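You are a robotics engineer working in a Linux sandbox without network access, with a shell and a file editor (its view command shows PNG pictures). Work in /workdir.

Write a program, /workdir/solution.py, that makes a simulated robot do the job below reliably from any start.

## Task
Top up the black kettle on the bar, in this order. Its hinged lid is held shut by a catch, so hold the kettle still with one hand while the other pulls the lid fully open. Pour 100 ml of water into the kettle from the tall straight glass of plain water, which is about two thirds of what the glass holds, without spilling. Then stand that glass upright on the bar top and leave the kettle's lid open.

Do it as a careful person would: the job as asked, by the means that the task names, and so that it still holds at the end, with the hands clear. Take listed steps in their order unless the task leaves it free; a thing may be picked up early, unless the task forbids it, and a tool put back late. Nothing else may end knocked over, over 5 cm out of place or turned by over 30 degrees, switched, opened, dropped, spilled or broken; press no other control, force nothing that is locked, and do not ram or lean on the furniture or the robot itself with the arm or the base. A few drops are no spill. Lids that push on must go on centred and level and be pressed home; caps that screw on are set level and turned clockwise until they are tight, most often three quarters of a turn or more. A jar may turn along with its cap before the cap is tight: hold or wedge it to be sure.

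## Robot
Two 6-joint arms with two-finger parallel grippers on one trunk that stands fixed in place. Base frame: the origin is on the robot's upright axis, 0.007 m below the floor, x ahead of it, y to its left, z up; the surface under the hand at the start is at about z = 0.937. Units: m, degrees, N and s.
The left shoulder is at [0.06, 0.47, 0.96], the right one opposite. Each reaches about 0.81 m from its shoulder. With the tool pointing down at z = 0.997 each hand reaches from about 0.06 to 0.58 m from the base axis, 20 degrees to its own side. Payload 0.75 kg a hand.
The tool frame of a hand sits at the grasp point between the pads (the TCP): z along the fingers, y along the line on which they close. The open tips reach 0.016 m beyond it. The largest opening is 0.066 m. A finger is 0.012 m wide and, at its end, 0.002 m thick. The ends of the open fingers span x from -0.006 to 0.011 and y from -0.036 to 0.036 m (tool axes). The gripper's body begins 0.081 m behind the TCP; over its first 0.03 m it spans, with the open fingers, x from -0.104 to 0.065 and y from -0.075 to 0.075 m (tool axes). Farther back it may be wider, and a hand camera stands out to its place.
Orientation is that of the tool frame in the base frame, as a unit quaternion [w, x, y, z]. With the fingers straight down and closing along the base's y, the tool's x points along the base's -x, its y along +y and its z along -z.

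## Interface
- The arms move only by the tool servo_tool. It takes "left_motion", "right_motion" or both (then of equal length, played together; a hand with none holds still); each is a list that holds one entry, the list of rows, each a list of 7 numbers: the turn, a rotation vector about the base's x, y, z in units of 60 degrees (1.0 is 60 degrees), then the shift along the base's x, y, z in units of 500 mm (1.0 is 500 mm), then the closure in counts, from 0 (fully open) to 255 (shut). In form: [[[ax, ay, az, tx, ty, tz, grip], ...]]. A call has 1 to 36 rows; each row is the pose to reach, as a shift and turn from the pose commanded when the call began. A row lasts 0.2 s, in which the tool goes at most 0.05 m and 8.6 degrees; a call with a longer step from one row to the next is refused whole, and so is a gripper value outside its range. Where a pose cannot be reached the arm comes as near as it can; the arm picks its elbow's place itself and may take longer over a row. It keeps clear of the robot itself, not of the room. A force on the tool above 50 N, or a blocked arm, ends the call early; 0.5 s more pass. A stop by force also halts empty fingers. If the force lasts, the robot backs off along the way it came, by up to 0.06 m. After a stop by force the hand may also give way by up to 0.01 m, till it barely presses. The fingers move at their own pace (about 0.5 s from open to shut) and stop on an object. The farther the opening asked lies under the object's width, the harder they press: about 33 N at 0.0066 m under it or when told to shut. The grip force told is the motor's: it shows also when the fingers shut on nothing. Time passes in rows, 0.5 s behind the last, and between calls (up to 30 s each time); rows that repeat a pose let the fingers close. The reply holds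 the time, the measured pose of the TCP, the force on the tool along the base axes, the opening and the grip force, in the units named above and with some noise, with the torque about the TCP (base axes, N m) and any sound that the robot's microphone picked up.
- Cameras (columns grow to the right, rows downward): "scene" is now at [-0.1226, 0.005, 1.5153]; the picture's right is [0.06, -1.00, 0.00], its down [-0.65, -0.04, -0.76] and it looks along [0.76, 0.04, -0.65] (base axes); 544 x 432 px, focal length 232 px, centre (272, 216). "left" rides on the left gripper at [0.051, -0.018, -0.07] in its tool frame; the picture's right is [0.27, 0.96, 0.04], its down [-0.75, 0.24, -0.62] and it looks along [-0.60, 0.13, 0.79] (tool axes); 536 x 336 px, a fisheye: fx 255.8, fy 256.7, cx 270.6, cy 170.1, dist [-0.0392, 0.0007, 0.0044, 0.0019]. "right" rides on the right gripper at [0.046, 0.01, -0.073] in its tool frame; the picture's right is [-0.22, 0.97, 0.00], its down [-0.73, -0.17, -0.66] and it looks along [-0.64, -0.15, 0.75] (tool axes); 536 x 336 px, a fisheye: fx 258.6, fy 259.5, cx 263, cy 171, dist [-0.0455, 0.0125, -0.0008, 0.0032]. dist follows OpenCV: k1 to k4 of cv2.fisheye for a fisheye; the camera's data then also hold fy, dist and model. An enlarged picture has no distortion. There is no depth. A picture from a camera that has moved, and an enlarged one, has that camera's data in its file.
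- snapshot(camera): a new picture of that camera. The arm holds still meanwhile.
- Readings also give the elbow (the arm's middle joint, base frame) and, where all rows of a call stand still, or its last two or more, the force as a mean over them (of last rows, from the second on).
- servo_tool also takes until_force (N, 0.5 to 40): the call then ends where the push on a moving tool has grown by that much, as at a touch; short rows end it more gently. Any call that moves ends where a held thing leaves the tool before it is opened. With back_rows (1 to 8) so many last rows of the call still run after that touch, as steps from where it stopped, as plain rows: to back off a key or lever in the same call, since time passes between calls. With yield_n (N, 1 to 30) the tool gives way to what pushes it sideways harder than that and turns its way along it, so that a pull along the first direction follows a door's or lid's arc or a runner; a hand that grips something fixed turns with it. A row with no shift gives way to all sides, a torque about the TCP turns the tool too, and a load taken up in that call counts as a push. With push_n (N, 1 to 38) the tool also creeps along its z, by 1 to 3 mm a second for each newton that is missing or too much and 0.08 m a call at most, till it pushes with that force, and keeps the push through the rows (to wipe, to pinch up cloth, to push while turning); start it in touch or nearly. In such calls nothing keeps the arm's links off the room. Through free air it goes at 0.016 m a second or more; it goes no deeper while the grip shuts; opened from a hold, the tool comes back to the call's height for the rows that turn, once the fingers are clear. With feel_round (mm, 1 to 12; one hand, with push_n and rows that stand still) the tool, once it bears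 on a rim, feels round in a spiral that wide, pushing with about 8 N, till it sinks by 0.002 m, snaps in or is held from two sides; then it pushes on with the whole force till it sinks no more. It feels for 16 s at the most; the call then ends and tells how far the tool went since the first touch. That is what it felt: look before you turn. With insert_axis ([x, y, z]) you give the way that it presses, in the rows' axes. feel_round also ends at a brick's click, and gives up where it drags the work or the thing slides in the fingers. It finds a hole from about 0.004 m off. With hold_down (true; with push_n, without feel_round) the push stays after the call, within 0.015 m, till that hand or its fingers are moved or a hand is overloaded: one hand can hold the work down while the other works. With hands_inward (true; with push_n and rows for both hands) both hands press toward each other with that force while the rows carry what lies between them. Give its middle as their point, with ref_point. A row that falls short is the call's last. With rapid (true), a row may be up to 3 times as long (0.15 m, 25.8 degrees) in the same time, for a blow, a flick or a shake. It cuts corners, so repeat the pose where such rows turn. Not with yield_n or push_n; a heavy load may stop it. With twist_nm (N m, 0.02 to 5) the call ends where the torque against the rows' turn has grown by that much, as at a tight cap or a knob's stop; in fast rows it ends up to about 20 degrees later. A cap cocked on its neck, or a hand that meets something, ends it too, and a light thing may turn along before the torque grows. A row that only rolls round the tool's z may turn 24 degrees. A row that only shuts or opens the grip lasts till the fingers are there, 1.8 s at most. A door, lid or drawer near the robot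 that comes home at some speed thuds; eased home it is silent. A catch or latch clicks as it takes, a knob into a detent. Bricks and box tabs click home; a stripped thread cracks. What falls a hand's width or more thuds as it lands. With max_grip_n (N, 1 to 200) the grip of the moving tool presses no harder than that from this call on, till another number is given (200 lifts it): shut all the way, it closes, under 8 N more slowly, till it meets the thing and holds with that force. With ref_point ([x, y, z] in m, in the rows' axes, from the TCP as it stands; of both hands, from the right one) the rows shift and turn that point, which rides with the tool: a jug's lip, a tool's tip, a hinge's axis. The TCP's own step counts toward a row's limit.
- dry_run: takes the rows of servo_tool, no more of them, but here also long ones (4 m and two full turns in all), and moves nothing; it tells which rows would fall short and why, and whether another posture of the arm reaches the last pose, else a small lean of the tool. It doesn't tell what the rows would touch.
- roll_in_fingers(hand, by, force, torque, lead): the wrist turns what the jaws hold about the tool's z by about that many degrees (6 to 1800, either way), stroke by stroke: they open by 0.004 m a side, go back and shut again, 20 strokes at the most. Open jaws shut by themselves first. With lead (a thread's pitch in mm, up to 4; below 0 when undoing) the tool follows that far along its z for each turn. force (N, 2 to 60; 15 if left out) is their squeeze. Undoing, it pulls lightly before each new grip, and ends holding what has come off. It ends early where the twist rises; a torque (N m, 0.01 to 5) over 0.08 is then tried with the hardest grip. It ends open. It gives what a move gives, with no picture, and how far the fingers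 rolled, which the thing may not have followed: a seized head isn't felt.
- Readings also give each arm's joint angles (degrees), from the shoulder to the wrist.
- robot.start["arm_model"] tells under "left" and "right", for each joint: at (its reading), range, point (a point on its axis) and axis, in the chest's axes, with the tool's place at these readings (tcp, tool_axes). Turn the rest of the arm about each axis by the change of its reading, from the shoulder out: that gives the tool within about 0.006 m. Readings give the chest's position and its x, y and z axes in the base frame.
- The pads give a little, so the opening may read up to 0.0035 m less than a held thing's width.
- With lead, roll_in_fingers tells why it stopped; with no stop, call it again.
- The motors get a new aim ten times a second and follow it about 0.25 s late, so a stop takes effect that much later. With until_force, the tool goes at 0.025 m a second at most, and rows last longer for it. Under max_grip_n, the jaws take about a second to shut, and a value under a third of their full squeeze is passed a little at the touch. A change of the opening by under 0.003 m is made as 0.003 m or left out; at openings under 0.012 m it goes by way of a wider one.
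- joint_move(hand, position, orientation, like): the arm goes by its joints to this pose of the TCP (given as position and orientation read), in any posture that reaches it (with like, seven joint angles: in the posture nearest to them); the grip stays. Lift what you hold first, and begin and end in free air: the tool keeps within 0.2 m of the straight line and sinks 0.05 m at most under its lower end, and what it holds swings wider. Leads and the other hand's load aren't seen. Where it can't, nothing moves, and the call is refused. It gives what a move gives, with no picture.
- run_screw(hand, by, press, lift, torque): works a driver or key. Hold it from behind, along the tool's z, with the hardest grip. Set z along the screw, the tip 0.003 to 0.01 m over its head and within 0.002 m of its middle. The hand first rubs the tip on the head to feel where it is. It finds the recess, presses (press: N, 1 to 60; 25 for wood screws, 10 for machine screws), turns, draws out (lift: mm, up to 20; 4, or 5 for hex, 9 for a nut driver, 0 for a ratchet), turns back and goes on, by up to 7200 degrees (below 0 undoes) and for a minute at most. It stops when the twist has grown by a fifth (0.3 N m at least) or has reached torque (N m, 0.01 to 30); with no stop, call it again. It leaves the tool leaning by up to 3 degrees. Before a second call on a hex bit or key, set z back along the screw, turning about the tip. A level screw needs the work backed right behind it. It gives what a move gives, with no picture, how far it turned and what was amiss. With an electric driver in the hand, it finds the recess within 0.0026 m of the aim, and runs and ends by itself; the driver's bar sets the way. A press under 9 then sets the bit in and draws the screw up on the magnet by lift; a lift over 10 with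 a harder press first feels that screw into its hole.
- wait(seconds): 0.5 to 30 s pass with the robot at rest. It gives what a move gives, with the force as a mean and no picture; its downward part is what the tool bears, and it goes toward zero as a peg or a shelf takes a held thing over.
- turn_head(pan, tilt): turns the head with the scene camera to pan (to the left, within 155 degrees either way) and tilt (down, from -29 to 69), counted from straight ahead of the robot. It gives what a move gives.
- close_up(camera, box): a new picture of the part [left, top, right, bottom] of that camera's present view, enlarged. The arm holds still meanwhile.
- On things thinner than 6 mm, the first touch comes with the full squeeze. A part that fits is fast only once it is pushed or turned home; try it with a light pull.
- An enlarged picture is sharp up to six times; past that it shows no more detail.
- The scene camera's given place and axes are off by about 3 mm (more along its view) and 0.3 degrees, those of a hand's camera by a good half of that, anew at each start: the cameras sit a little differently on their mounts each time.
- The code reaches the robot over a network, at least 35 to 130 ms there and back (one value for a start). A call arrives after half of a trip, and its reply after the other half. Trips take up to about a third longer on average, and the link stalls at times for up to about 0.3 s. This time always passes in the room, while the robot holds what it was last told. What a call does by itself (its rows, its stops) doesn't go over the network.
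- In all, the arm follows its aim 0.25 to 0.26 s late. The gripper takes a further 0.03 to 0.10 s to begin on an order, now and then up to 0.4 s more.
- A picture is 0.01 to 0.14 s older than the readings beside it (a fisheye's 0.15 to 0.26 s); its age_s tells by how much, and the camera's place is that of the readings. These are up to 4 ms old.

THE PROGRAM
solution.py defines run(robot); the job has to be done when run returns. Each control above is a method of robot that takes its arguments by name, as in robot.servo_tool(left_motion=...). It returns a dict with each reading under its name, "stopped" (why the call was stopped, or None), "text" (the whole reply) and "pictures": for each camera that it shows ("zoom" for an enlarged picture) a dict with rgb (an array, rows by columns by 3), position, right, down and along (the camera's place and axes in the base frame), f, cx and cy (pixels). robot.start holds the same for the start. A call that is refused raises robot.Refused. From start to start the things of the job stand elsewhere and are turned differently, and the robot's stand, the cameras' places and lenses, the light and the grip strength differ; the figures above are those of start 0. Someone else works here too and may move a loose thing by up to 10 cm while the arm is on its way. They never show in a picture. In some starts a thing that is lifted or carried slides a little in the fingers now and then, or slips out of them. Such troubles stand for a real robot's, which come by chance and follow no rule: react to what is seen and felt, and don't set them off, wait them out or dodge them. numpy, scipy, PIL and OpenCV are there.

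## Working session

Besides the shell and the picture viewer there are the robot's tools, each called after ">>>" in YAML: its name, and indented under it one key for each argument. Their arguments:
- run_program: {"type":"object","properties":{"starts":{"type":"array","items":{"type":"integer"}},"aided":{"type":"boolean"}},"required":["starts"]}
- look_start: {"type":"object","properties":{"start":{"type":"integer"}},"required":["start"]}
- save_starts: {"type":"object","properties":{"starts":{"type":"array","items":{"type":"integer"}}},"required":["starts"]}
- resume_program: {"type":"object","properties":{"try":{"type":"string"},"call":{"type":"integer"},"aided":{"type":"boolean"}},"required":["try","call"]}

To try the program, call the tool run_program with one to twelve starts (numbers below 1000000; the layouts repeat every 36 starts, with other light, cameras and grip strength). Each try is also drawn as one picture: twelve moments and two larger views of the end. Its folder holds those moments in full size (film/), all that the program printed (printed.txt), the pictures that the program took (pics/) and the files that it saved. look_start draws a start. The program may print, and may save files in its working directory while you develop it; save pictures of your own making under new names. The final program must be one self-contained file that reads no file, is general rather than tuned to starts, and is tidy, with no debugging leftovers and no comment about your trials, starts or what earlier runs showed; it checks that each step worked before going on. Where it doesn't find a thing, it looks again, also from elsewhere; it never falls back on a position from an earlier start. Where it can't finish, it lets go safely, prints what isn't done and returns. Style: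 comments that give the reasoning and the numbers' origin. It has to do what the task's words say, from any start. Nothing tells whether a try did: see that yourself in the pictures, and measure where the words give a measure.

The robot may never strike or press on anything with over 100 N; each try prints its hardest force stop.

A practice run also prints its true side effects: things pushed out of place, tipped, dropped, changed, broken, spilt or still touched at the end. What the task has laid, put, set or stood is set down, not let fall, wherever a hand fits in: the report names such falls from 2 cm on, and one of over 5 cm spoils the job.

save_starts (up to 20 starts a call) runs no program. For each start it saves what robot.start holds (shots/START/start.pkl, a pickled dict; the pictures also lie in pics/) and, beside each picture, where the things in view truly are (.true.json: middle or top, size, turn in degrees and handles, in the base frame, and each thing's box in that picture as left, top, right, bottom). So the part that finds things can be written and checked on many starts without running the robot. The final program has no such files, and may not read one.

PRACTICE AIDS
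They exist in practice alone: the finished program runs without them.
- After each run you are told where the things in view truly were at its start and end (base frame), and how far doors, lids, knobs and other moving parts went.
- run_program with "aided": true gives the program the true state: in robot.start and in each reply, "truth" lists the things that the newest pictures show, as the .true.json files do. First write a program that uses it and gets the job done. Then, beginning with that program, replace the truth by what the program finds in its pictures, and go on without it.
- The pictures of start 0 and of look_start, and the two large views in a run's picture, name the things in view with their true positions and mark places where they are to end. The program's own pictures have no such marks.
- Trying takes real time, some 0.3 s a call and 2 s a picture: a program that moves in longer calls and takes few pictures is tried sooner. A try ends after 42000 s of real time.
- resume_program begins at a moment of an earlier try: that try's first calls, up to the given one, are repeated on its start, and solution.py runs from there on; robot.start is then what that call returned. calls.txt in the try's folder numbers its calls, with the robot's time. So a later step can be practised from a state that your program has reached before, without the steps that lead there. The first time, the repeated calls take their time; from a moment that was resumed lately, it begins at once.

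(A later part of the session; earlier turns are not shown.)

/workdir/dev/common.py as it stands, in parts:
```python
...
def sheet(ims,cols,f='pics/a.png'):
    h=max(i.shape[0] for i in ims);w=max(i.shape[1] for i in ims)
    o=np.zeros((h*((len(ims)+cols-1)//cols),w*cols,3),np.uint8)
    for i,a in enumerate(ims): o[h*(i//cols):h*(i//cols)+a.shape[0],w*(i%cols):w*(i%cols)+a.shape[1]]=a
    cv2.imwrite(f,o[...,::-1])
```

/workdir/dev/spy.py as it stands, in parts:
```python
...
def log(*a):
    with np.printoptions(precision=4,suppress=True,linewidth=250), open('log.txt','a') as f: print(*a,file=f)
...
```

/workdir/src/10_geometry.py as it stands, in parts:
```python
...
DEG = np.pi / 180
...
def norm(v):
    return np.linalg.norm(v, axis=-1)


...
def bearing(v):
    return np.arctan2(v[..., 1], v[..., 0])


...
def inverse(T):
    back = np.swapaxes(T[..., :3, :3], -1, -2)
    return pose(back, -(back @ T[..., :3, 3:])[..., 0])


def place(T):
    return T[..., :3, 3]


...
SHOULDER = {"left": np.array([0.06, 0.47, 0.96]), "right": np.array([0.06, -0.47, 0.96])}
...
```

```bash
cd /workdir && cat src/30_kettle.py src/50_arm.py dev/spy.py dev/t4.py
```

```text
# ---------------------------------------------------------------- the kettle
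# Its frame: the origin under the middle of its foot, x toward the handle, z up. The sizes (m)
# were fitted to enlarged pictures from all sides; the curves are given by their corners.
BODY = [(0.0743, 0), (0.0773, 0), (0.0773, 0.003), (0.0786, 0.0065), (0.0786, 0.0225),
        (0.0692, 0.11), (0.061, 0.18), (0.0586, 0.192)]
LID = [(0.0571, 0.1963), (0.0591, 0.1963), (0.0591, 0.2014), (0.0551, 0.2039),
       (0.03, 0.2055), (0.001, 0.2091)]
KNOB_SIDE = [(0.0055, 0.208), (0.0055, 0.2185), (0.0055, 0.2195), (0.0118, 0.2195),
             (0.0118, 0.2267), (0.001, 0.2267)]
HANDLE = [(0.061, 0, 0.1777), (0.0928, 0, 0.1806), (0.1048, 0, 0.1806), (0.1223, 0, 0.1629),
          (0.1223, 0, 0.1509), (0.127, 0, 0.0778), (0.127, 0, 0.0658), (0.1162, 0, 0.047),
          (0.078, 0, 0.0372)]
HANDLE_RADIUS = 0.0111
RIM_RADIUS, RIM_HEIGHT = 0.0589, 0.1964
LID_FRONT = -0.0425  # the lid is cut off straight here, which leaves the spout open
HINGE = np.array([0.061, 0, 0.199])
KNOB = np.array([-0.0126, 0, 0.223])
FULLY_OPEN = 82 * DEG


def lid_pose(angle):
    return shift(*HINGE) @ turn(Y, angle) @ shift(*-HINGE)


def to_body(p):
    wall = norm(p[..., :2]) - np.interp(p[..., 2], [0.015, 0.11, 0.19], [0.0786, 0.0692, 0.059])
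    spout = to_segment(p, (-0.045, 0, 0.16), (-0.066, 0, 0.186)) - 0.011
    return np.minimum(to_corner(wall, p[..., 2] - RIM_HEIGHT), spout)


def to_handle(p):
    bars = (HANDLE[0], HANDLE[2]), HANDLE[2:4], (HANDLE[3], HANDLE[6]), HANDLE[7:9]
    return np.min([to_segment(p, a, b) for a, b in bars], 0) - HANDLE_RADIUS


def to_lid(p):
    off = norm(p[..., :2])
    return to_corner(np.maximum(off - RIM_RADIUS, LID_FRONT - p[..., 0]),
                     np.maximum(RIM_HEIGHT - p[..., 2], p[..., 2] - 0.209 + 0.1 * off))


def to_knob(p):
    return to_corner(norm((p - KNOB)[..., :2]) - 0.011, np.abs(p[..., 2] - KNOB[2]) - 0.003)


def to_switch(p):
    """The on-off tab sticks out at the foot, 60 degrees round from the handle: a wide berth."""
    return to_segment(p, (0.04, -0.07, 0.022), (0.056, -0.098, 0.022)) - 0.025


def to_kettle(p, lid=0.0):
    on_lid = carry(lid_pose(-lid), p)
    return np.min([to_body(p), to_handle(p), to_lid(on_lid), to_knob(on_lid)], 0)


def kettle_parts():
    around = circle(160)
    spout = around * 0.0207 * np.exp(-(wrap(bearing(around) - np.pi) / 0.293) ** 2)[:, None]
    body = lathe(rounded(BODY, 110), 160)
    body += spout * np.maximum(0, (body[..., 2:] - 0.151) / 0.043) ** 2
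    core, section = rounded(HANDLE, 110), circle(20)
    across = np.cross(unit(np.gradient(core, axis=0)), Y)[:, None]
    handle = core[:, None] + HANDLE_RADIUS * (section[:, :1] * Y + section[:, 1:2] * across)
    lid, knob = lathe(rounded(LID, 44), 160), lathe(rounded(KNOB_SIDE, 30), 40) + KNOB[0] * X
    rim = around * RIM_RADIUS + spout + RIM_HEIGHT * Z
    return [with_normals(surface) for surface in (body, handle, lid, knob)], rim


KETTLE_SURFACES, KETTLE_RIM = kettle_parts()


def curve_outline(points, eye, kind):
    return outline_rows(points, unit(np.cross(np.gradient(points, axis=0), eye - points)), kind)


def moved(T, outline):
    return np.c_[carry(T, outline[:, :3]), outline[:, 3:6] @ T[:3, :3].T, outline[:, 6]]


def kettle_shape(lid=0.0, with_body=True):
    """The function that gives the kettle's outline from an eye, with the lid at this angle."""
    def shape(eye):
        lid_eye = carry(lid_pose(-lid), eye)
        dome, knob = (silhouette(surface, lid_eye) for surface in KETTLE_SURFACES[2:])
        front = np.linspace([LID_FRONT, -0.036, 0.2018], [LID_FRONT, 0.036, 0.2018], 40)
        rows = moved(lid_pose(lid), np.r_[dome[dome[:, 0] > LID_FRONT], knob,
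                                          curve_outline(front, lid_eye, STEP)])
        if with_body:
            rim = curve_outline(KETTLE_RIM, eye, GLINT)
            near = np.sum(rim[:, :2] * (eye[:2] - rim[:, :2]), 1) > 0
            body, handle = (silhouette(surface, eye) for surface in KETTLE_SURFACES[:2])
            rows = np.r_[rows, body, handle, rim[near | (rim[:, 0] < LID_FRONT) | (lid > 0.3)]]
        return rows[in_sight(rows[:, :3], eye, lambda p: to_kettle(p, lid), 0.0015)]
    return shape


# ---------------------------------------------------------------- one arm
WIDE = 0.066  # the hand's largest opening


def to_fingers(p, gap):
    """Roughly the distance to the two wedge-shaped fingers, in the tool frame."""
    x, y, z = p[..., 0] - 0.002, np.abs(p[..., 1]) - gap / 2, p[..., 2]
    return np.max([np.abs(x) - np.interp(z, [-0.08, -0.05, 0.016], [0.024, 0.03, 0.006]),
                   np.interp(z, [-0.08, 0.016], [0.009, 0]) - y,
                   y - np.interp(z, [-0.04, 0.016], [0.026, 0.002]), z - 0.016, -0.08 - z], 0)


class Arm:
    """Moves one arm along paths of true joint angles, and learns how its readings are off."""

    def __init__(self, robot, readings, side):
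        self.robot, self.readings, self.side = robot, readings, side
        self.mount = inverse(self.read_pose()) @ View(robot.start["pictures"][side]).camera
        # What has to be added to the readings: six joint angles and a shift. Seen against
        # the kettle, nearly all of the "2 to 6 degrees" sits in the waist and the wrist.
        self.offsets = np.zeros(9)
        self.doubt = np.diag(np.r_[np.array([0.9, 0.3, 0.3, 2.2, 2, 2.4]) * DEG, [0.003] * 3] ** 2)
        self.aim = self.read_angles() - np.array([0, 0.2, 0.3, 0, 0, 0]) * DEG  # sag at rest
        self.closure = 0

    def reading(self, name):
        return self.readings[f"{self.side}_{name}"]

    def read_pose(self):
        axes = Rotation.from_quat(np.roll(self.reading("orientation"), -1)).as_matrix()
        return pose(axes, self.reading("position"))

    def read_angles(self):
        q = np.delete(self.reading("joint angles"), 2) * DEG * SENSE[self.side]
        finer = joint_angles(self.side, self.read_pose(), 1)  # the pose has more digits
        return np.r_[finer[:3], q[3:]] if q[2] > CRANK + 10 * DEG else q

    @property
    def gap(self):
        return self.reading("finger_gap")

    @property
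    def q(self):
        return self.read_angles() + self.offsets[:6]

    @property
    def tool(self):
        return shift(*self.offsets[6:]) @ tool_pose(self.side, self.q)

    def angles(self, T, bend=None):
        bend = np.copysign(1, self.q[4]) if bend is None else bend
        return joint_angles(self.side, shift(*-self.offsets[6:]) @ T, bend)

    def trail(self, q, way, before):
        """How far each joint comes to rest from its aim after moving this way.

        Friction makes a dead band, widest in the shoulder, which stays 2 to 3.5 degrees
        short when it lifts, the more the farther the arm is stretched out (read off the
        joints in free air).
        """
        elbow, tool = arm_frames(self.side, q)
        reach = norm(((place(elbow) + carry(tool, -0.12 * Z)) / 2 - SHOULDER[self.side])[:2])
        rising = np.array([-0.2, 0.25, -0.25, -0.2, -0.15, -0.1]) * DEG
        falling = np.array([0.15, 1.6 + 3.8 * reach, 0.95, 0.1, 0.25, 0.1]) * DEG
        return np.where(way > 0.03 * DEG, rising, np.where(way < -0.03 * DEG, falling, before))

    def follow(self, path, speed=1.0, rest=0, **options):
        """Go through these joint angles, at a share of the top speed, then rest some rows."""
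        if np.isnan(path).any():
            raise Trouble(f"the {self.side} hand cannot reach that far")
        q, aims = self.read_angles(), [self.aim]
        for target in np.reshape(path, (-1, 6)) - self.offsets[:6]:
            aim = target - self.trail(target, target - q, q - aims[-1])
            A, B = tool_pose(self.side, [aims[-1], aim])
            rows = max(norm(place(B) - place(A)) / 0.04, norm(rotvec(B @ inverse(A))) / (7.5 * DEG),
                       np.abs(aim - aims[-1]).max() / (12 * DEG))
            aims += list(np.linspace(aims[-1], aim, 2 + int(rows / speed))[1:])
            q = target
        self.play(aims[1:] + aims[-1:] * rest, **options)

    def play(self, aims, **options):
        for first in range(0, len(aims), 36):
            part = np.array(aims[first:first + 36])
            A, B = tool_pose(self.side, self.aim), tool_pose(self.side, part)
            rows = np.c_[rotvec(B @ inverse(A)) / (60 * DEG), (place(B) - place(A)) / 0.5,
                         np.full(len(B), self.closure)]
            reply = self.robot.servo_tool(**{f"{self.side}_motion": [rows.tolist()]}, **options)
            self.readings.update(reply)
            self.aim = part[-1]
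            if reply["stopped"] or "out of reach" in reply["text"]:
                self.aim = self.read_angles() - np.array([0, 1.2, 0.3, 0, 0, 0]) * DEG  # mid-band
                raise Trouble(f"the {self.side} arm stopped: {reply['stopped'] or 'out of reach'}")

    def glide_to(self, T, speed=0.5, **options):
        self.follow(self.angles(glide(self.tool, T)), speed, **options)

    def settle(self, T, within=0.0015, rounds=4):
        """Nudge the joints that are still off till the tool is at T."""
        goal = self.angles(T)
        for _ in range(rounds):
            if norm(place(T) - place(self.tool)) < within:
                break
            short, slack = goal - self.q, self.read_angles() - self.aim
            short *= np.abs(short) > np.array([0.06, 0.12, 0.15, 0.4, 0.3, 0.4]) * DEG
            # A joint that already pulls harder than the dead band says keeps that pull.
            band = self.trail(goal, short, slack)
            self.play([self.aim + short + np.where((slack - band) * short > 0, slack - band, 0)])

    def grip(self, opening, force=200):
        self.closure = round(255 * (1 - opening / WIDE))
        self.play([self.aim] * 2, max_grip_n=force)

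    def view(self, unhidden):
        """A picture from the hand's camera, placed by the corrected readings."""
        self.readings.update(self.robot.wait(seconds=0.5))  # a fisheye's picture is 0.26 s old
        picture = dict(self.robot.snapshot(camera=self.side)["pictures"][self.side])
        tool, gap = self.tool, self.gap
        picture.update(zip(("right", "down", "along", "position"), (tool @ self.mount)[:3].T))

        def past_fingers(points, eye):
            steps = np.minimum(np.arange(0.02, 0.125, 0.004)[:, None], norm(points - eye))
            rays = carry(inverse(tool), eye + steps[..., None] * unit(points - eye))
            return (to_fingers(rays, gap).min(0) > 0.003) & unhidden(points, eye)
        return View(picture, past_fingers)

    def seeming(self, T):
        """How each offset would make a thing at pose T seem to shift and turn, in its frame."""
        nudges = 1e-4 * np.eye(9)
        tools = pose(at=self.offsets[6:] + nudges[:, 6:]) @ tool_pose(self.side, self.q + nudges[:, :6])
        seen = inverse(T) @ self.tool @ inverse(tools) @ T
        return np.c_[place(seen), rotvec(seen)].T / 1e-4

    def freedom(self, T):
        """The rows for fit() that stand for the present doubt about the offsets."""
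        return (self.seeming(T) @ np.linalg.cholesky(self.doubt)).T

    def calibrate(self, T, seen, spread):
        """A Kalman step: a thing known to be at pose T seemed to be at `seen`."""
        H, miss = self.seeming(T), inverse(T) @ seen
        gain = self.doubt @ H.T @ np.linalg.inv(H @ self.doubt @ H.T + np.diag(spread) ** 2)
        self.offsets += gain @ np.r_[place(miss), rotvec(miss)]
        self.doubt -= gain @ H @ self.doubt


import pickle as _pk
def log(*a):
    with np.printoptions(precision=4,suppress=True,linewidth=250), open('log.txt','a') as f: print(*a,file=f)
def fm(a,k=1): return '['+' '.join(f'{x:.{k}f}' for x in np.ravel(a))+']'
class Spy:
    def __init__(s,r):
        s.r=r; s.start=r.start; s.Refused=r.Refused; s.n=0; s.truth={}; s.last={}; s.all=[]; s.note('start',{},r.start)
    def note(s,name,kw,r):
        s.last.update({k:v for k,v in r.items() if k.startswith(('left_','right_'))})
        for t in r.get('truth',[]): s.truth[t['name']]=t
        s.all.append((name,{k:v for k,v in r.items() if k!='pictures'},dict(s.truth),dict(s.last)))
        if name in('servo_tool','joint_move'):
            h=kw.get('hand') or ('left' if 'left_motion' in kw else 'right')
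            x={k:v for k,v in r.items() if not k.startswith(('left_','right_','chest','head','left joints','right joints')) and 'mean' not in k and k not in('time','text','pictures','truth','stopped')}
            log(f"  #{s.n} {h[0]} t{r['time']}",fm(r[h+'_position'],3),'F',fm(r[h+'_contact_force'],0),'gap',r[h+'_finger_gap'],r[h+'_finger_force'],r['stopped'] or '',x or '')
    def __getattr__(s,name):
        def f(**kw):
            s.n+=1; r=getattr(s.r,name)(**kw); s.note(name,kw,r); return r
        return f
    def K(s):
        k=s.truth['kettle']; return shift(*k['centre'][:2],k['foot_top_z'][0])@turn(Z,k['yaw']*DEG)@shift(-0.0305)
    def G(s):
        k=s.truth['tall glass']; return shift(*k['centre'][:2],k['foot_top_z'][0])
    def zoom(s,P,z=4,tag=''):
        p=s.start['pictures']['scene'] if not hasattr(s,'_sc') or callable(s._sc) else s._sc
        u=View(p).pixels(np.array(P)); w=np.array([272,216])/z; u=np.clip(u,w,[544,432]-w)
        r=s.close_up(camera='scene',box=[int(round(x)) for x in (*(u-w),*(u+w))]); s.tell(tag); return r['pictures']['zoom']
    def tell(s,tag=''):
        if 'kettle' not in s.truth: return
        k=s.truth['kettle']; g=s.truth.get('tall glass',{})
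        log('TRUTH',tag,'K',k['centre'],k['yaw'],k['tilt'],'lid',s.truth['kettle lid']['now'],'G',g.get('centre'),g.get('tilt'))
    def save(s): _pk.dump(s.all,open('log.pkl','wb'))
def aimT(at,az,pitch,roll=0): return shift(*at)@turn(Z,az*DEG)@turn(Y,(90+pitch)*DEG)@turn(Z,roll*DEG)
def line(a,b): return np.linspace(a,b,2+int(np.abs((b-a)*[1.6,1.6,1.3,.6,.7,.6]).max()/(4*DEG)))[1:]
def look(s,a,lid=0):
    K=s.K(); v=a.view(lambda p,e:True); a.doubt[6:,6:]+=np.eye(3)*.003**2
    T,m=fit(v,kettle_shape(lid),K,a.freedom(K)); c=shift(0.03,0,.17)
    a.calibrate(K@c,T@c,np.r_[[.001]*3,.5*DEG,.5*DEG,1*DEG]); log('look',round(m,2),fm(a.offsets[:6]/DEG),fm(a.offsets[6:]*1e3))
def main(s):
    rd=dict(s.start); L,R=Arm(s,rd,'left'),Arm(s,rd,'right'); K=s.K()
    def tr(t): s.zoom(carry(s.K(),[.03,0,.18]),3,t)
    H=aimT([.124,0,.125],180,10)@shift(-.002,0,.02)
    R.follow(line(R.q,R.angles(K@H@shift(z=-.11))))
    look(s,R); R.glide_to(K@H@shift(z=-.06)); look(s,R); R.glide_to(K@H); R.settle(K@H); R.grip(0); tr('gripped')
    for name,D in (('back5',shift(.05)),('fwd',shift()),('side5',shift(0,.05)),('ret',shift()),('rot-30',turn(Z,-30*DEG)),('ret',shift()),('lift2',shift(z=.02)),('down',shift())):
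        R.glide_to(K@D@H,0.25); tr(name+fm(carry(K@D,[.0305,0,.098]),3))
    K=s.K()
    N=aimT(KNOB-[0,0,.003],90,10)@shift(-.002,0,-.002)
    q=L.angles(K@N@shift(z=-.12)); log(q/DEG)
    L.follow(line(L.q,q)); look(s,L); L.grip(.045); L.glide_to(K@N@shift(z=-.05)); look(s,L)
    N=aimT(KNOB,90,10)@shift(-.002,0,-.002)
    L.glide_to(K@N); L.settle(K@N); tr('at knob'); L.view(lambda p,e:True); L.grip(0); tr('knob')
    a0=0
    for a in (3,6,9,12,16,20,30,50,70,82):
        L.follow(L.angles(K@lid_pose(np.linspace(a0,a,2+(a-a0)//4)[1:]*DEG)@N),0.3); a0=a; tr(f'lid{a}')
        if a in (30,50,70,82):
            L.grip(.04); s.wait(seconds=1); tr('let go')
            if a<82: L.grip(0)
    L.glide_to(L.tool@shift(z=-.08)); R.grip(WIDE); R.glide_to(R.tool@shift(z=-.08)); tr('end')
def run(robot):
    s=Spy(robot)
    try: main(s)
    except Trouble as e: log('TROUBLE',e)
    finally: s.save()
```

```bash
cd /workdir && cat dev/common.py dev/g3.py dev/b1.py dev/bot.py mont.py; ls runs dev
```

```text
import pickle,glob,time,sys
for f in ('src/10_geometry.py','src/20_vision.py','dev/kmodel.py'): exec(open(f).read())
np.set_printoptions(linewidth=200,suppress=True,precision=1)
def trueK(tr):
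    k=tr['kettle']; return shift(*k['centre'][:2],k['foot_top_z'][0])@turn(Z,k['yaw']*DEG)@shift(-0.0312)
def trueG(tr):
    k=tr['tall glass']; return shift(*k['centre'][:2],k['foot_top_z'][0])
def readT(r,h):
    w,x,y,z=r[h+'_orientation']; return pose(Rotation.from_quat([x,y,z,w]).as_matrix(),r[h+'_position'])
def readq(r,h): return np.array(r[h+'_joint angles'])[[0,1,3,4,5,6]]*DEG*SENSE[h]
def finger_dist(P,gap):
    x,y,z=P[...,0]-0.002,np.abs(P[...,1])-gap/2,P[...,2]
    return np.max([np.abs(x)-np.interp(z,[-.08,-.05,.016],[.024,.03,.006]),np.interp(z,[-.08,.016],[.009,0])-y,y-np.interp(z,[-.04,.016],[.026,.002]),z-.016,-.08-z],0)
def hand_view(r,h):
    Ti=inverse(readT(r,h)); gap=r[h+'_finger_gap']
    def unh(P,eye):
        s=np.arange(0.02,0.125,0.004)[:,None,None]; s=np.minimum(s,norm(P-eye)[:,None])
        return finger_dist(carry(Ti,eye+s*unit(P-eye)),gap).min(0)>0.003
    return View(r['pictures'][h],unh)
def draw(view,shape,T,k=1.5,gamma=.7,im=None,col=None):
    if im is None:
        im=cv2.resize(view.picture['rgb'],None,fx=k,fy=k,interpolation=cv2.INTER_CUBIC); im=(255*(im/255.)**gamma).astype(np.uint8)
    O=view.visible(shape,T,4)
    if len(O):
        at,n=view.project(O,T); e=view.evidence(at,n,O[:,6],1.0)[0]
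        for a,v in zip(at,e): cv2.circle(im,tuple(int(x) for x in ((a+.5)*k-.5)*16),14,col or ((0,255,0) if v>.4 else (255,0,0)),-1,cv2.LINE_AA,4)
    return im
def sheet(ims,cols,f='pics/a.png'):
    h=max(i.shape[0] for i in ims);w=max(i.shape[1] for i in ims)
    o=np.zeros((h*((len(ims)+cols-1)//cols),w*cols,3),np.uint8)
    for i,a in enumerate(ims): o[h*(i//cols):h*(i//cols)+a.shape[0],w*(i%cols):w*(i%cols)+a.shape[1]]=a
    cv2.imwrite(f,o[...,::-1])
exec(open('dev/common.py').read())
from scipy.optimize import minimize
items=[]
for s in (7,8,2):
    d=pickle.load(open(f'runs/004_start{s}/out.pkl','rb')); items.append((View(d['tall glass']['pictures']['zoom']),trueG({t['name']:t for t in d['start']['truth']})))
for s in (1,6,8):
    for tag,r,tr,last in pickle.load(open(f'runs/007_start{s}/log.pkl','rb')):
        if tag=='glass': items.append((View(r['pictures']['zoom']),trueG(tr)))
def mk(p):
    r0,r1,floor,level,dw,df,dr,far=p
    R=lambda z:r0+(r1-r0)*z/.15
    def shape(eye):
        a=circle(80); near=a@unit(eye*[1,1,0]); rows=[]
        def ring(r,z,m,kind,s):
            P=a*r+z*Z; n=unit(np.cross(np.cross(Z,a),eye-P)); n*=np.sign(n[:,2:])*s
            rows.append(outline_rows(P[m],n[m],kind))
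        ring(r1-dr,.149,near<2,LINE,1); ring(R(level)-dw,level,near>.3,PALE,1); ring(R(level)-dw,level+far,near<-.3,PALE,1); ring(R(floor)-df,floor,near>.2,PALE,-1)
        ring(r0,0,near>.3,STEP,-1)
        for s in (1,-1):
            n=turn(Z,bearing(eye)+s*np.arccos(.031/norm(eye[:2])))[:3,0]
            for z,k in ((np.linspace(.016,.064,30),PALE),(np.linspace(.08,.145,30),STEP)): rows.append(outline_rows(n*R(z)[:,None]+z[:,None]*Z,n,k))
        return np.concatenate(rows)
    return shape
ims=[];fr=freedoms(.004,[.3,.3,0])
for v,G in items:
    best=max([(*fit(v,mk([.029,.0315,.014,l,.002,.001,.001,0]),G,fr,300)[::-1],l) for l in np.arange(.064,.08,.002)],key=lambda x:x[0])
    p=np.array([.029,.0315,.014,best[2],.002,.001,.001,0]); T=best[1]
    def f(x,sc):
        U=T@shift(*x[8:]*1e-3); O=mk(p+x[:8]*1e-3)(carry(inverse(U),v.eye)); at,n=v.project(O,U); e,s=v.evidence(at,n,O[:,6],sc)
        return -np.mean(np.minimum(s,.4))+2e-4*np.sum(((place(U)-place(G))/.004)**2)
    x=np.zeros(11)
    for sc in (2,1): x=minimize(f,x,args=(sc,),method='Powell',bounds=[(-2.5,2.5)]*11).x
    p=p+x[:8]*1e-3; T=T@shift(*x[8:]*1e-3)
    print(round(best[0],2),p*1e3,(place(T)-place(G))*1e3)
    ims.append(draw(v,mk(p),T,2.5)[130:950,480:880])
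sheet(ims[:4],4)
exec(open('dev/common.py').read())
BAR=np.array([0.745,1.21])/2
def bar_shape(eye,th=0.035):
    x,y=BAR
    return np.r_[outline_rows(np.linspace([-x,-y,-th],[-x,y,-th],120),-X-Z,STEP),outline_rows(np.linspace([-x,y,0],[0.15,y,0],50),Y,STEP),outline_rows(np.linspace([-x,-y,0],[0.0,-y,0],40),-Y,STEP),outline_rows(np.linspace([x,-.2,0],[x,.4,0],40),X,STEP)]
ims=[];out={}
for s in range(36):
    d=pickle.load(open(f'shots/{s}/start.pkl','rb')); v=View(d['pictures']['scene']); t=time.time()
    import json; T={t['name']:t for c in('left','right','scene') for t in json.load(open(f'shots/{s}/pics/000_{c}.true.json'))['things']}
    x,y,a=grid(np.arange(.54,.88,.015),np.arange(-.6,.6,.02),np.arange(-12,12.1,2)*DEG); P=shift(x,y,.93)@turn(Z,a)
    m=v.match(bar_shape(0)[::4],P,3.0); B,m=fit(v,bar_shape,P[np.argmax(m)],freedoms([.015,.02,.008],[0,0,1.5]),300)
    out[s]=(B,trueK(T),trueG(T))
    if 'bar top' in T: print(s,round(m,2),(place(B)-T['bar top']['top'])*1e3,round(bearing(B[:3,0])/DEG-T['bar top']['yaw']-90,1),end=' | ')
    else: print(s,round(m,2),end=' | ')
    a,b=np.meshgrid(np.arange(.6,-.7,-.004),np.arange(.4,-.4,-.004))
    u=v.pixels(carry(B,np.stack([b,a,0*a],-1))).astype(np.float32); im=cv2.remap(v.picture['rgb'],u[...,0],u[...,1],cv2.INTER_CUBIC); im=(255*(im/255.)**.7).astype(np.uint8)
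    im[::25,::5]=(0,255,0);im[::5,::25]=(0,255,0); im[100,::2]=(255,255,0); im[::2,150]=(255,255,0)
    g=carry(inverse(B),place(trueG(T))); cv2.circle(im,(int((.6-g[1])/.004),int((.4-g[0])/.004)),8,(255,0,255),1); cv2.putText(im,str(s),(4,195),0,.6,(255,255,255),2); ims.append(im)
print(time.time()-t); pickle.dump(out,open('dev/layouts.pkl','wb'))
sheet(ims,6)
import pickle
def log(*a):
    with np.printoptions(precision=4,suppress=True,linewidth=250), open('log.txt','a') as f: print(*a,file=f)
HANDLE=[(0.06,0,0.177),(0.11,0,0.177),(0.124,0,0.16),(0.126,0,0.06),(0.11,0,0.042),(0.075,0,0.04)]
def kettle_dist(P,lid=0.0,handle=True,knob=True):
    rho=norm(P[...,:2]); z=P[...,2]
    d=to_corner(rho-np.interp(z,[0.03,0.195],[0.078,0.06]),z-0.196)
    d=np.minimum(d,to_segment(P,(-0.05,0,0.17),(-0.068,0,0.186))-0.014)
    d=np.minimum(d,to_segment(P,(0.04,-0.07,0.022),(0.054,-0.096,0.022))-0.018)
    if handle:
        for a,b in zip(HANDLE,HANDLE[1:]): d=np.minimum(d,to_segment(P,a,b)-0.014)
    L=shift(0.061,0,0.199)@turn(Y,lid)@shift(-0.061,0,-0.199); Q=carry(inverse(L),P)
    d=np.minimum(d,to_corner(np.maximum(norm(Q[...,:2])-0.058,-0.042-Q[...,0]),np.abs(Q[...,2]-0.2)-0.006))
    if knob: d=np.minimum(d,norm(Q-[-0.014,0,0.222])-0.014)
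    return d
def glass_dist(P): return to_corner(norm(P[...,:2])-0.032,np.abs(P[...,2]-0.075)-0.075)
class Bot:
    def __init__(s,robot):
        s.r=robot; s.log=[]; s.truth={}; s.note('start',robot.start)
        s.cmd={h:joint_angles(h,pose(np.diag([-1.,1,-1]),SHOULDER[h]+[0.24,0,0.2]),1) for h in SHOULDER}; s.grip={h:0 for h in SHOULDER}
        s.rng=np.random.default_rng(0)
    def note(s,tag,r):
        if 'left_position' in r: s.last=r
        for t in r.get('truth',[]): s.truth[t['name']]=t
        s.log.append((tag,r,dict(s.truth),{k:v for k,v in s.last.items() if k.startswith(('left','right'))})); return r
    def K(s):
        k=s.truth['kettle']; return shift(*k['centre'][:2],k['foot_top_z'][0])@turn(Z,k['yaw']*DEG)@shift(-0.0312)
    def G(s):
        k=s.truth['tall glass']; return shift(*k['centre'][:2],k['foot_top_z'][0])
    def q(s,h): return np.array(s.last[h+'_joint angles'])[[0,1,3,4,5,6]]*DEG*SENSE[h]
    def T(s,h):
        w,x,y,z=s.last[h+'_orientation']; return pose(Rotation.from_quat([x,y,z,w]).as_matrix(),s.last[h+'_position'])
    def clear(s,h,q,gap=0.066):
        P,r=arm_balls(h,q,gap); K=s.K()
        d=np.minimum(P[...,2]-K[2,3],kettle_dist(carry(inverse(K),P),s.truth['kettle lid']['now']*DEG))
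        d=np.minimum(d,glass_dist(P-place(s.G())))
        o='left' if h=='right' else 'right'; O,ro=arm_balls(o,s.q(o),0.066)
        d=np.minimum(d,(norm(P[...,None,:]-O[::2])-ro[::2]).min(-1))
        d=np.minimum(d,np.minimum(0.82-P[...,0],0.62+P[...,1]))
        return (d-r).min(-1)
    def lag(s,h,q,dq,old):
        e,T=arm_frames(h,q); reach=norm((0.5*place(e)+0.5*carry(T,[0,0,-0.12])-SHOULDER[h])[:2])
        up=np.array([-0.15,0.25,-0.25,-0.15,0,-0.15])*DEG; down=np.array([0.2,1.6+3.8*reach,0.95,0.15,0.4,0.15])*DEG
        return np.where(dq>0.02*DEG,up,np.where(dq<-0.02*DEG,down,old))
    def follow(s,h,Q,grip=None,speed=1.0,hold=0,tag='move',**kw):
        if grip is not None: s.grip[h]=grip
        q=s.q(h); c=s.cmd[h]; lag=q-c; C=[]
        for n in Q:
            lag=s.lag(h,n,n-q,lag); cn=n-lag
            A,B=tool_pose(h,c),tool_pose(h,cn)
            k=1+int(max(norm(place(A)-place(B))/0.04,norm(rotvec(B@inverse(A)))/(7.5*DEG),np.abs(cn-c).max()/(12*DEG))/speed)
            C+=list(np.linspace(c,cn,k+1)[1:]); q,c=n,cn
        C+=[c]*hold
        for i in range(0,len(C),36):
            A=tool_pose(h,s.cmd[h]); B=tool_pose(h,np.array(C[i:i+36]))
            rows=np.c_[rotvec(B@inverse(A))/(60*DEG),(place(B)-place(A))/0.5,np.full(len(B),s.grip[h])]
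            r=s.note(tag,s.r.servo_tool(**{h+'_motion':[rows.tolist()]},**kw)); s.cmd[h]=C[i:i+36][-1]
            if r['stopped']: s.cmd[h]=s.q(h)-lag; break
        s.say(h,tag,q); return r
    def say(s,h,tag,q):
        r=s.last
        log(len(s.log)-1,tag,h[0],r['time'],'err',np.round((place(s.T(h))-place(tool_pose(h,q)))*1e3,1),np.round((s.q(h)-q)/DEG,1),'F',np.round(r[h+'_contact_force']),'gap',r[h+'_finger_gap'],r[h+'_finger_force'],r['stopped'] or '',
          {k:v for k,v in r.items() if not k.startswith(('left_','right_','chest','head','left joints','right joints')) and k not in('time','text','pictures','truth','stopped')} or '')
    def line(s,a,b): return np.linspace(a,b,2+int(np.abs((b-a)*[1.6,1.6,1.3,.6,.7,.6]).max()/(4*DEG)))[1:]
    def route(s,h,goal,need=0.03):
        a=s.q(h); need=min(need,s.clear(h,a)-0.003,s.clear(h,goal)-0.003)
        V=(a+goal)/2+s.rng.normal(size=(300,6))*np.array([15,20,20,25,25,25])*DEG*np.linspace(0,1.5,300)[:,None]
        V=V[((V>LOWEST+.25)&(V<HIGHEST-.1)).all(1)]
        for v in V[s.clear(h,V)>need]:
            Q=np.r_[s.line(a,v),s.line(v,goal)]
            if s.clear(h,Q).min()>need: return Q
    def travel(s,h,goal,**kw):
        Q=s.route(h,goal)
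        if Q is None: log('no route'); return None
        return s.follow(h,Q,tag='travel',**kw)
    def slide(s,h,Ts,**kw):
        Q=joint_angles(h,np.reshape(Ts,(-1,4,4)),np.sign(s.q(h)[4])); assert not np.isnan(Q).any()
        return s.follow(h,Q,**kw)
    def snap(s,c,tag='snap'):
        r=s.note(tag,s.r.snapshot(camera=c)); p=r['pictures'][c]
        if c=='scene': s.scene=p
        return p
    def zoom(s,X,z=6,tag='zoom'):
        p=s.scene; d=np.array(X)-p['position']
        u=np.array([p['cx']+p['f']*d@p['right']/(d@p['along']),p['cy']+p['f']*d@p['down']/(d@p['along'])])
        w=np.array([272,216])/z; u=np.clip(u,w,[544,432]-w)
        return s.note(tag,s.r.close_up(camera='scene',box=[int(round(x)) for x in (*(u-w),*(u+w))]))['pictures']['zoom']
def run(robot):
    b=Bot(robot)
    try: main(b)
    finally: pickle.dump(b.log,open('log.pkl','wb'))
import sys
from PIL import Image
# usage: mont.py out cols scale files...
out,cols,sc=sys.argv[1],int(sys.argv[2]),float(sys.argv[3]); fs=sys.argv[4:]
ims=[Image.open(f).convert('RGB') for f in fs]
w=int(max(i.size[0] for i in ims)*sc);h=int(max(i.size[1] for i in ims)*sc)
im=Image.new('RGB',(w*cols,h*((len(fs)+cols-1)//cols)))
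for i,a in enumerate(ims): im.paste(a.resize((int(a.size[0]*sc),int(a.size[1]*sc)),Image.LANCZOS),(w*(i%cols),h*(i//cols)))
im.save(out)
dev:
a2.py
b1.py
ba.py
bot.py
common.py
f1.py
f2.py
f3.py
f4.py
g1.py
g2.py
g3.py
kfit.pkl
kin.py
kmodel.py
layouts.pkl
par.pkl
r1.py
spy.py
t1.py
t2.py
t3.py
t4.py

runs:
002_start1
004_start2
004_start7
004_start8
005_start22
006_start22
006_start58
007_start0
007_start1
007_start24
007_start4
007_start6
007_start8
008_start3
```

View /workdir/start0/pics/000_scene.png

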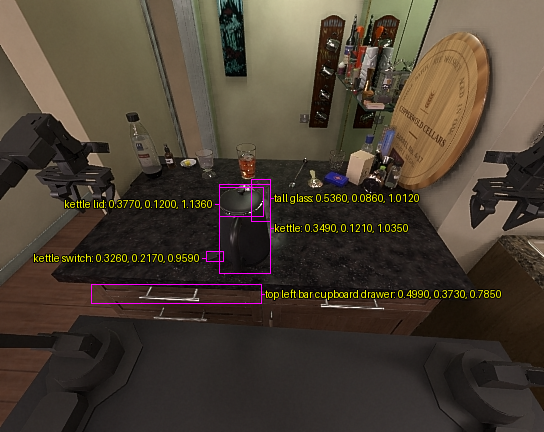

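```bash
cd /workdir && cat > dev/lay.py <<'E'
import pickle
for f in ('src/10_geometry.py','src/20_vision.py','src/30_kettle.py'): exec(open(f).read())
L=pickle.load(open('dev/layouts.pkl','rb'))
if __name__=='__main__':
  for s,(B,K,G) in L.items():
    kb=inverse(B)@K
    print(s,'K',np.round(place(K)[:2],2),round(bearing(K[:3,0])/DEG),'G',np.round(place(G)[:2],2),'d',round(norm(place(G)-place(K)),2),'edge',round(kb[0,3]+.3725,2),'dL',round(norm((place(K)-SHOULDER['left'])[:2]),2),'dR',round(norm((place(K)-SHOULDER['right'])[:2]),2),'gL',round(norm((place(G)-SHOULDER['left'])[:2]),2),'gR',round(norm((place(G)-SHOULDER['right'])[:2]),2))
E
python3 dev/lay.py; tail -32 runs/008_start3/log.txt | cut -c1-200; ls runs/008_start3
```

```text
0 K [0.38 0.12] 180 G [0.54 0.09] d 0.16 edge 0.14 dL 0.47 dR 0.67 gL 0.61 gR 0.73
1 K [ 0.54 -0.12] 72 G [0.59 0.1 ] d 0.22 edge 0.22 dL 0.76 dR 0.59 gL 0.64 gR 0.77
2 K [ 0.52 -0.17] -1 G [0.7  0.12] d 0.34 edge 0.15 dL 0.79 dR 0.55 gL 0.73 gR 0.87
3 K [ 0.41 -0.07] -152 G [0.61 0.31] d 0.43 edge 0.16 dL 0.64 dR 0.53 gL 0.57 gR 0.95
4 K [0.46 0.06] 29 G [0.69 0.16] d 0.26 edge 0.16 dL 0.57 dR 0.66 gL 0.7 gR 0.89
5 K [ 0.53 -0.19] 20 G [0.48 0.11] d 0.3 edge 0.22 dL 0.81 dR 0.55 gL 0.55 gR 0.71
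6 K [ 0.48 -0.12] -3 G [0.59 0.11] d 0.25 edge 0.12 dL 0.72 dR 0.55 gL 0.64 gR 0.79
7 K [ 0.4  -0.16] 94 G [0.5  0.09] d 0.27 edge 0.14 dL 0.71 dR 0.46 gL 0.58 gR 0.71
8 K [ 0.45 -0.05] -109 G [0.58 0.14] d 0.23 edge 0.11 dL 0.65 dR 0.57 gL 0.61 gR 0.8
9 K [ 0.59 -0.21] -130 G [0.73 0.15] d 0.39 edge 0.22 dL 0.86 dR 0.58 gL 0.75 gR 0.91
10 K [ 0.46 -0.09] -70 G [0.64 0.29] d 0.42 edge 0.16 dL 0.69 dR 0.55 gL 0.6 gR 0.95
11 K [ 0.47 -0.01] -115 G [0.63 0.2 ] d 0.27 edge 0.18 dL 0.63 dR 0.62 gL 0.63 gR 0.88
12 K [ 0.58 -0.12] -96 G [0.57 0.08] d 0.19 edge 0.22 dL 0.79 dR 0.63 gL 0.65 gR 0.75
13 K [ 0.52 -0.11] -69 G [0.47 0.1 ] d 0.21 edge 0.25 dL 0.74 dR 0.59 gL 0.56 gR 0.7
14 K [ 0.51 -0.11] 105 G [0.59 0.09] d 0.22 edge 0.25 dL 0.73 dR 0.57 gL 0.65 gR 0.77
15 K [ 0.47 -0.08] 136 G [0.72 0.19] d 0.37 edge 0.16 dL 0.69 dR 0.56 gL 0.72 gR 0.93
16 K [ 0.47 -0.01] -18 G [0.69 0.1 ] d 0.25 edge 0.1 dL 0.64 dR 0.62 gL 0.73 gR 0.85
17 K [ 0.47 -0.02] -16 G [0.48 0.17] d 0.19 edge 0.21 dL 0.63 dR 0.61 gL 0.52 gR 0.77
18 K [ 0.57 -0.15] -77 G [0.69 0.31] d 0.48 edge 0.18 dL 0.8 dR 0.6 gL 0.65 gR 1.01
19 K [0.42 0.04] -94 G [0.42 0.39] d 0.35 edge 0.15 dL 0.57 dR 0.62 gL 0.36 gR 0.93
20 K [ 0.45 -0.01] 40 G [0.61 0.2 ] d 0.26 edge 0.16 dL 0.62 dR 0.6 gL 0.61 gR 0.87
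21 K [0.43 0.01] -106 G [0.51 0.28] d 0.28 edge 0.16 dL 0.59 dR 0.61 gL 0.49 gR 0.88
22 K [ 0.52 -0.56] 93 G [ 0.71 -0.3 ] d 0.32 edge 0.27 dL 1.12 dR 0.47 gL 1.01 gR 0.67
23 K [ 0.47 -0.05] -163 G [0.7  0.13] d 0.29 edge 0.16 dL 0.67 dR 0.59 gL 0.72 gR 0.88
24 K [ 0.47 -0.07] 174 G [ 0.59 -0.06] d 0.12 edge 0.18 dL 0.68 dR 0.57 gL 0.75 gR 0.67
25 K [ 0.53 -0.09] -148 G [0.52 0.11] d 0.2 edge 0.21 dL 0.73 dR 0.6 gL 0.59 gR 0.74
26 K [0.46 0.01] -45 G [0.53 0.44] d 0.44 edge 0.19 dL 0.61 dR 0.63 gL 0.47 gR 1.03
27 K [0.48 0.01] -65 G [0.47 0.19] d 0.18 edge 0.21 dL 0.63 dR 0.64 gL 0.5 gR 0.77
28 K [ 0.47 -0.04] -72 G [0.69 0.28] d 0.4 edge 0.1 dL 0.66 dR 0.59 gL 0.66 gR 0.99
29 K [ 0.41 -0.11] 133 G [0.57 0.15] d 0.31 edge 0.16 dL 0.68 dR 0.5 gL 0.6 gR 0.8
30 K [0.5  0.02] 33 G [0.55 0.24] d 0.23 edge 0.2 dL 0.63 dR 0.65 gL 0.54 gR 0.87
31 K [ 0.4  -0.06] -22 G [0.63 0.19] d 0.35 edge 0.14 dL 0.63 dR 0.53 gL 0.63 gR 0.87
32 K [ 0.49 -0.02] -10 G [0.53 0.28] d 0.3 edge 0.18 dL 0.65 dR 0.62 gL 0.51 gR 0.88
33 K [ 0.33 -0.02] -76 G [0.57 0.16] d 0.3 edge 0.09 dL 0.56 dR 0.52 gL 0.6 gR 0.81
34 K [ 0.43 -0.05] 57 G [0.63 0.31] d 0.41 edge 0.14 dL 0.64 dR 0.56 gL 0.59 gR 0.96
35 K [ 0.42 -0.06] -113 G [0.66 0.18] d 0.35 edge 0.19 dL 0.64 dR 0.54 gL 0.67 gR 0.89
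TRUTH lid6 K [0.375, -0.084, 1.027] -150.0 0 lid 6.0 G [0.609, 0.307, 1.005] 0
  #47 l t61.9 [0.408 -0.060 1.166] F [0 -6 -6] gap 0.0207 33.1  
TRUTH lid9 K [0.374, -0.084, 1.027] -150.0 0 lid 8.5 G [0.609, 0.307, 1.005] 0
  #49 l t63.5 [0.406 -0.061 1.171] F [4 -8 -7] gap 0.0207 32.9  
TRUTH lid12 K [0.374, -0.084, 1.028] -150.0 0 lid 11.5 G [0.609, 0.307, 1.005] 0
  #51 l t65.3 [0.400 -0.063 1.177] F [2 -1 -10] gap 0.0207 33.1  
TRUTH lid16 K [0.374, -0.083, 1.028] -150.0 0 lid 15.6 G [0.609, 0.307, 1.005] 0
  #53 l t67.1 [0.396 -0.066 1.181] F [3 -4 -8] gap 0.0207 32.9  
TRUTH lid20 K [0.374, -0.083, 1.028] -150.0 0 lid 19.2 G [0.609, 0.307, 1.005] 0
  #55 l t69.3 [0.386 -0.072 1.189] F [5 -3 -6] gap 0.0207 33.0  
TRUTH lid30 K [0.374, -0.083, 1.028] -150.0 0 lid 29.1 G [0.609, 0.307, 1.005] 0
  #57 l t70.5 [0.386 -0.070 1.195] F [2 1 -5] gap 0.0406 0.0  
TRUTH let go K [0.374, -0.083, 1.027] -150.0 0 lid 2.9 G [0.609, 0.307, 1.005] 0
  #60 l t73.3 [0.386 -0.070 1.195] F [2 2 -6] gap 0.0 21.9  
  #61 l t76.4 [0.369 -0.082 1.202] F [-3 15 -0] gap 0.0 21.5  
TRUTH lid50 K [0.374, -0.083, 1.027] -150.0 0 lid 2.9 G [0.609, 0.307, 1.005] 0
  #63 l t77.6 [0.369 -0.083 1.202] F [-5 14 -3] gap 0.0402 0.0  
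TRUTH let go K [0.374, -0.083, 1.027] -150.0 0 lid 2.9 G [0.609, 0.307, 1.005] 0
  #66 l t80.6 [0.370 -0.082 1.203] F [-4 9 2] gap 0.0 26.0  
  #67 l t83.6 [0.346 -0.097 1.202] F [2 0 4] gap 0.0 25.9  
TRUTH lid70 K [0.374, -0.083, 1.027] -150.0 0 lid 2.9 G [0.609, 0.307, 1.005] 0
  #69 l t84.8 [0.346 -0.097 1.202] F [-0 2 1] gap 0.0402 0.0  
TRUTH let go K [0.374, -0.083, 1.027] -150.0 0 lid 2.9 G [0.609, 0.307, 1.005] 0
  #72 l t87.5 [0.346 -0.097 1.202] F [0 -0 4] gap 0.0 26.2  
  #73 l t89.7 [0.333 -0.104 1.201] F [1 0 4] gap 0.0 26.0  
TRUTH lid82 K [0.374, -0.083, 1.027] -150.0 0 lid 2.9 G [0.609, 0.307, 1.005] 0
  #75 l t91.7 [0.332 -0.104 1.201] F [-0 2 0] gap 0.0402 0.1  
TRUTH let go K [0.374, -0.083, 1.027] -150.0 0 lid 2.9 G [0.609, 0.307, 1.005] 0
  #78 l t95.9 [0.279 -0.040 1.206] F [7 -16 4] gap 0.0402 0.1  
  #79 r t97.2 [0.321 -0.122 1.046] F [-1 -1 4] gap 0.0659 0.0  
  #80 r t99.4 [0.250 -0.159 1.060] F [4 14 -3] gap 0.0659 0.0  
TRUTH end K [0.374, -0.083, 1.027] -150.0 0 lid 2.9 G [0.609, 0.307, 1.005] 0
calls.txt
film
film.png
log.pkl
log.txt
pics
printed.txt
solution.py
```

```bash
cd /workdir && cat > dev/g4.py <<'E'
exec(open('dev/common.py').read())
ims=[]
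for s in (1,6,8,4):
    n=0
    for tag,r,tr,last in pickle.load(open(f'runs/007_start{s}/log.pkl','rb')):
        if tag in('hg','glass') and r.get('pictures'):
            for k,p in r['pictures'].items():
                ims.append(p['rgb']); n+=1
    print(s,n)
sheet(ims[:9],3)
E
python3 dev/g4.py
```

```text
1 4
6 4
8 4
4 4
```

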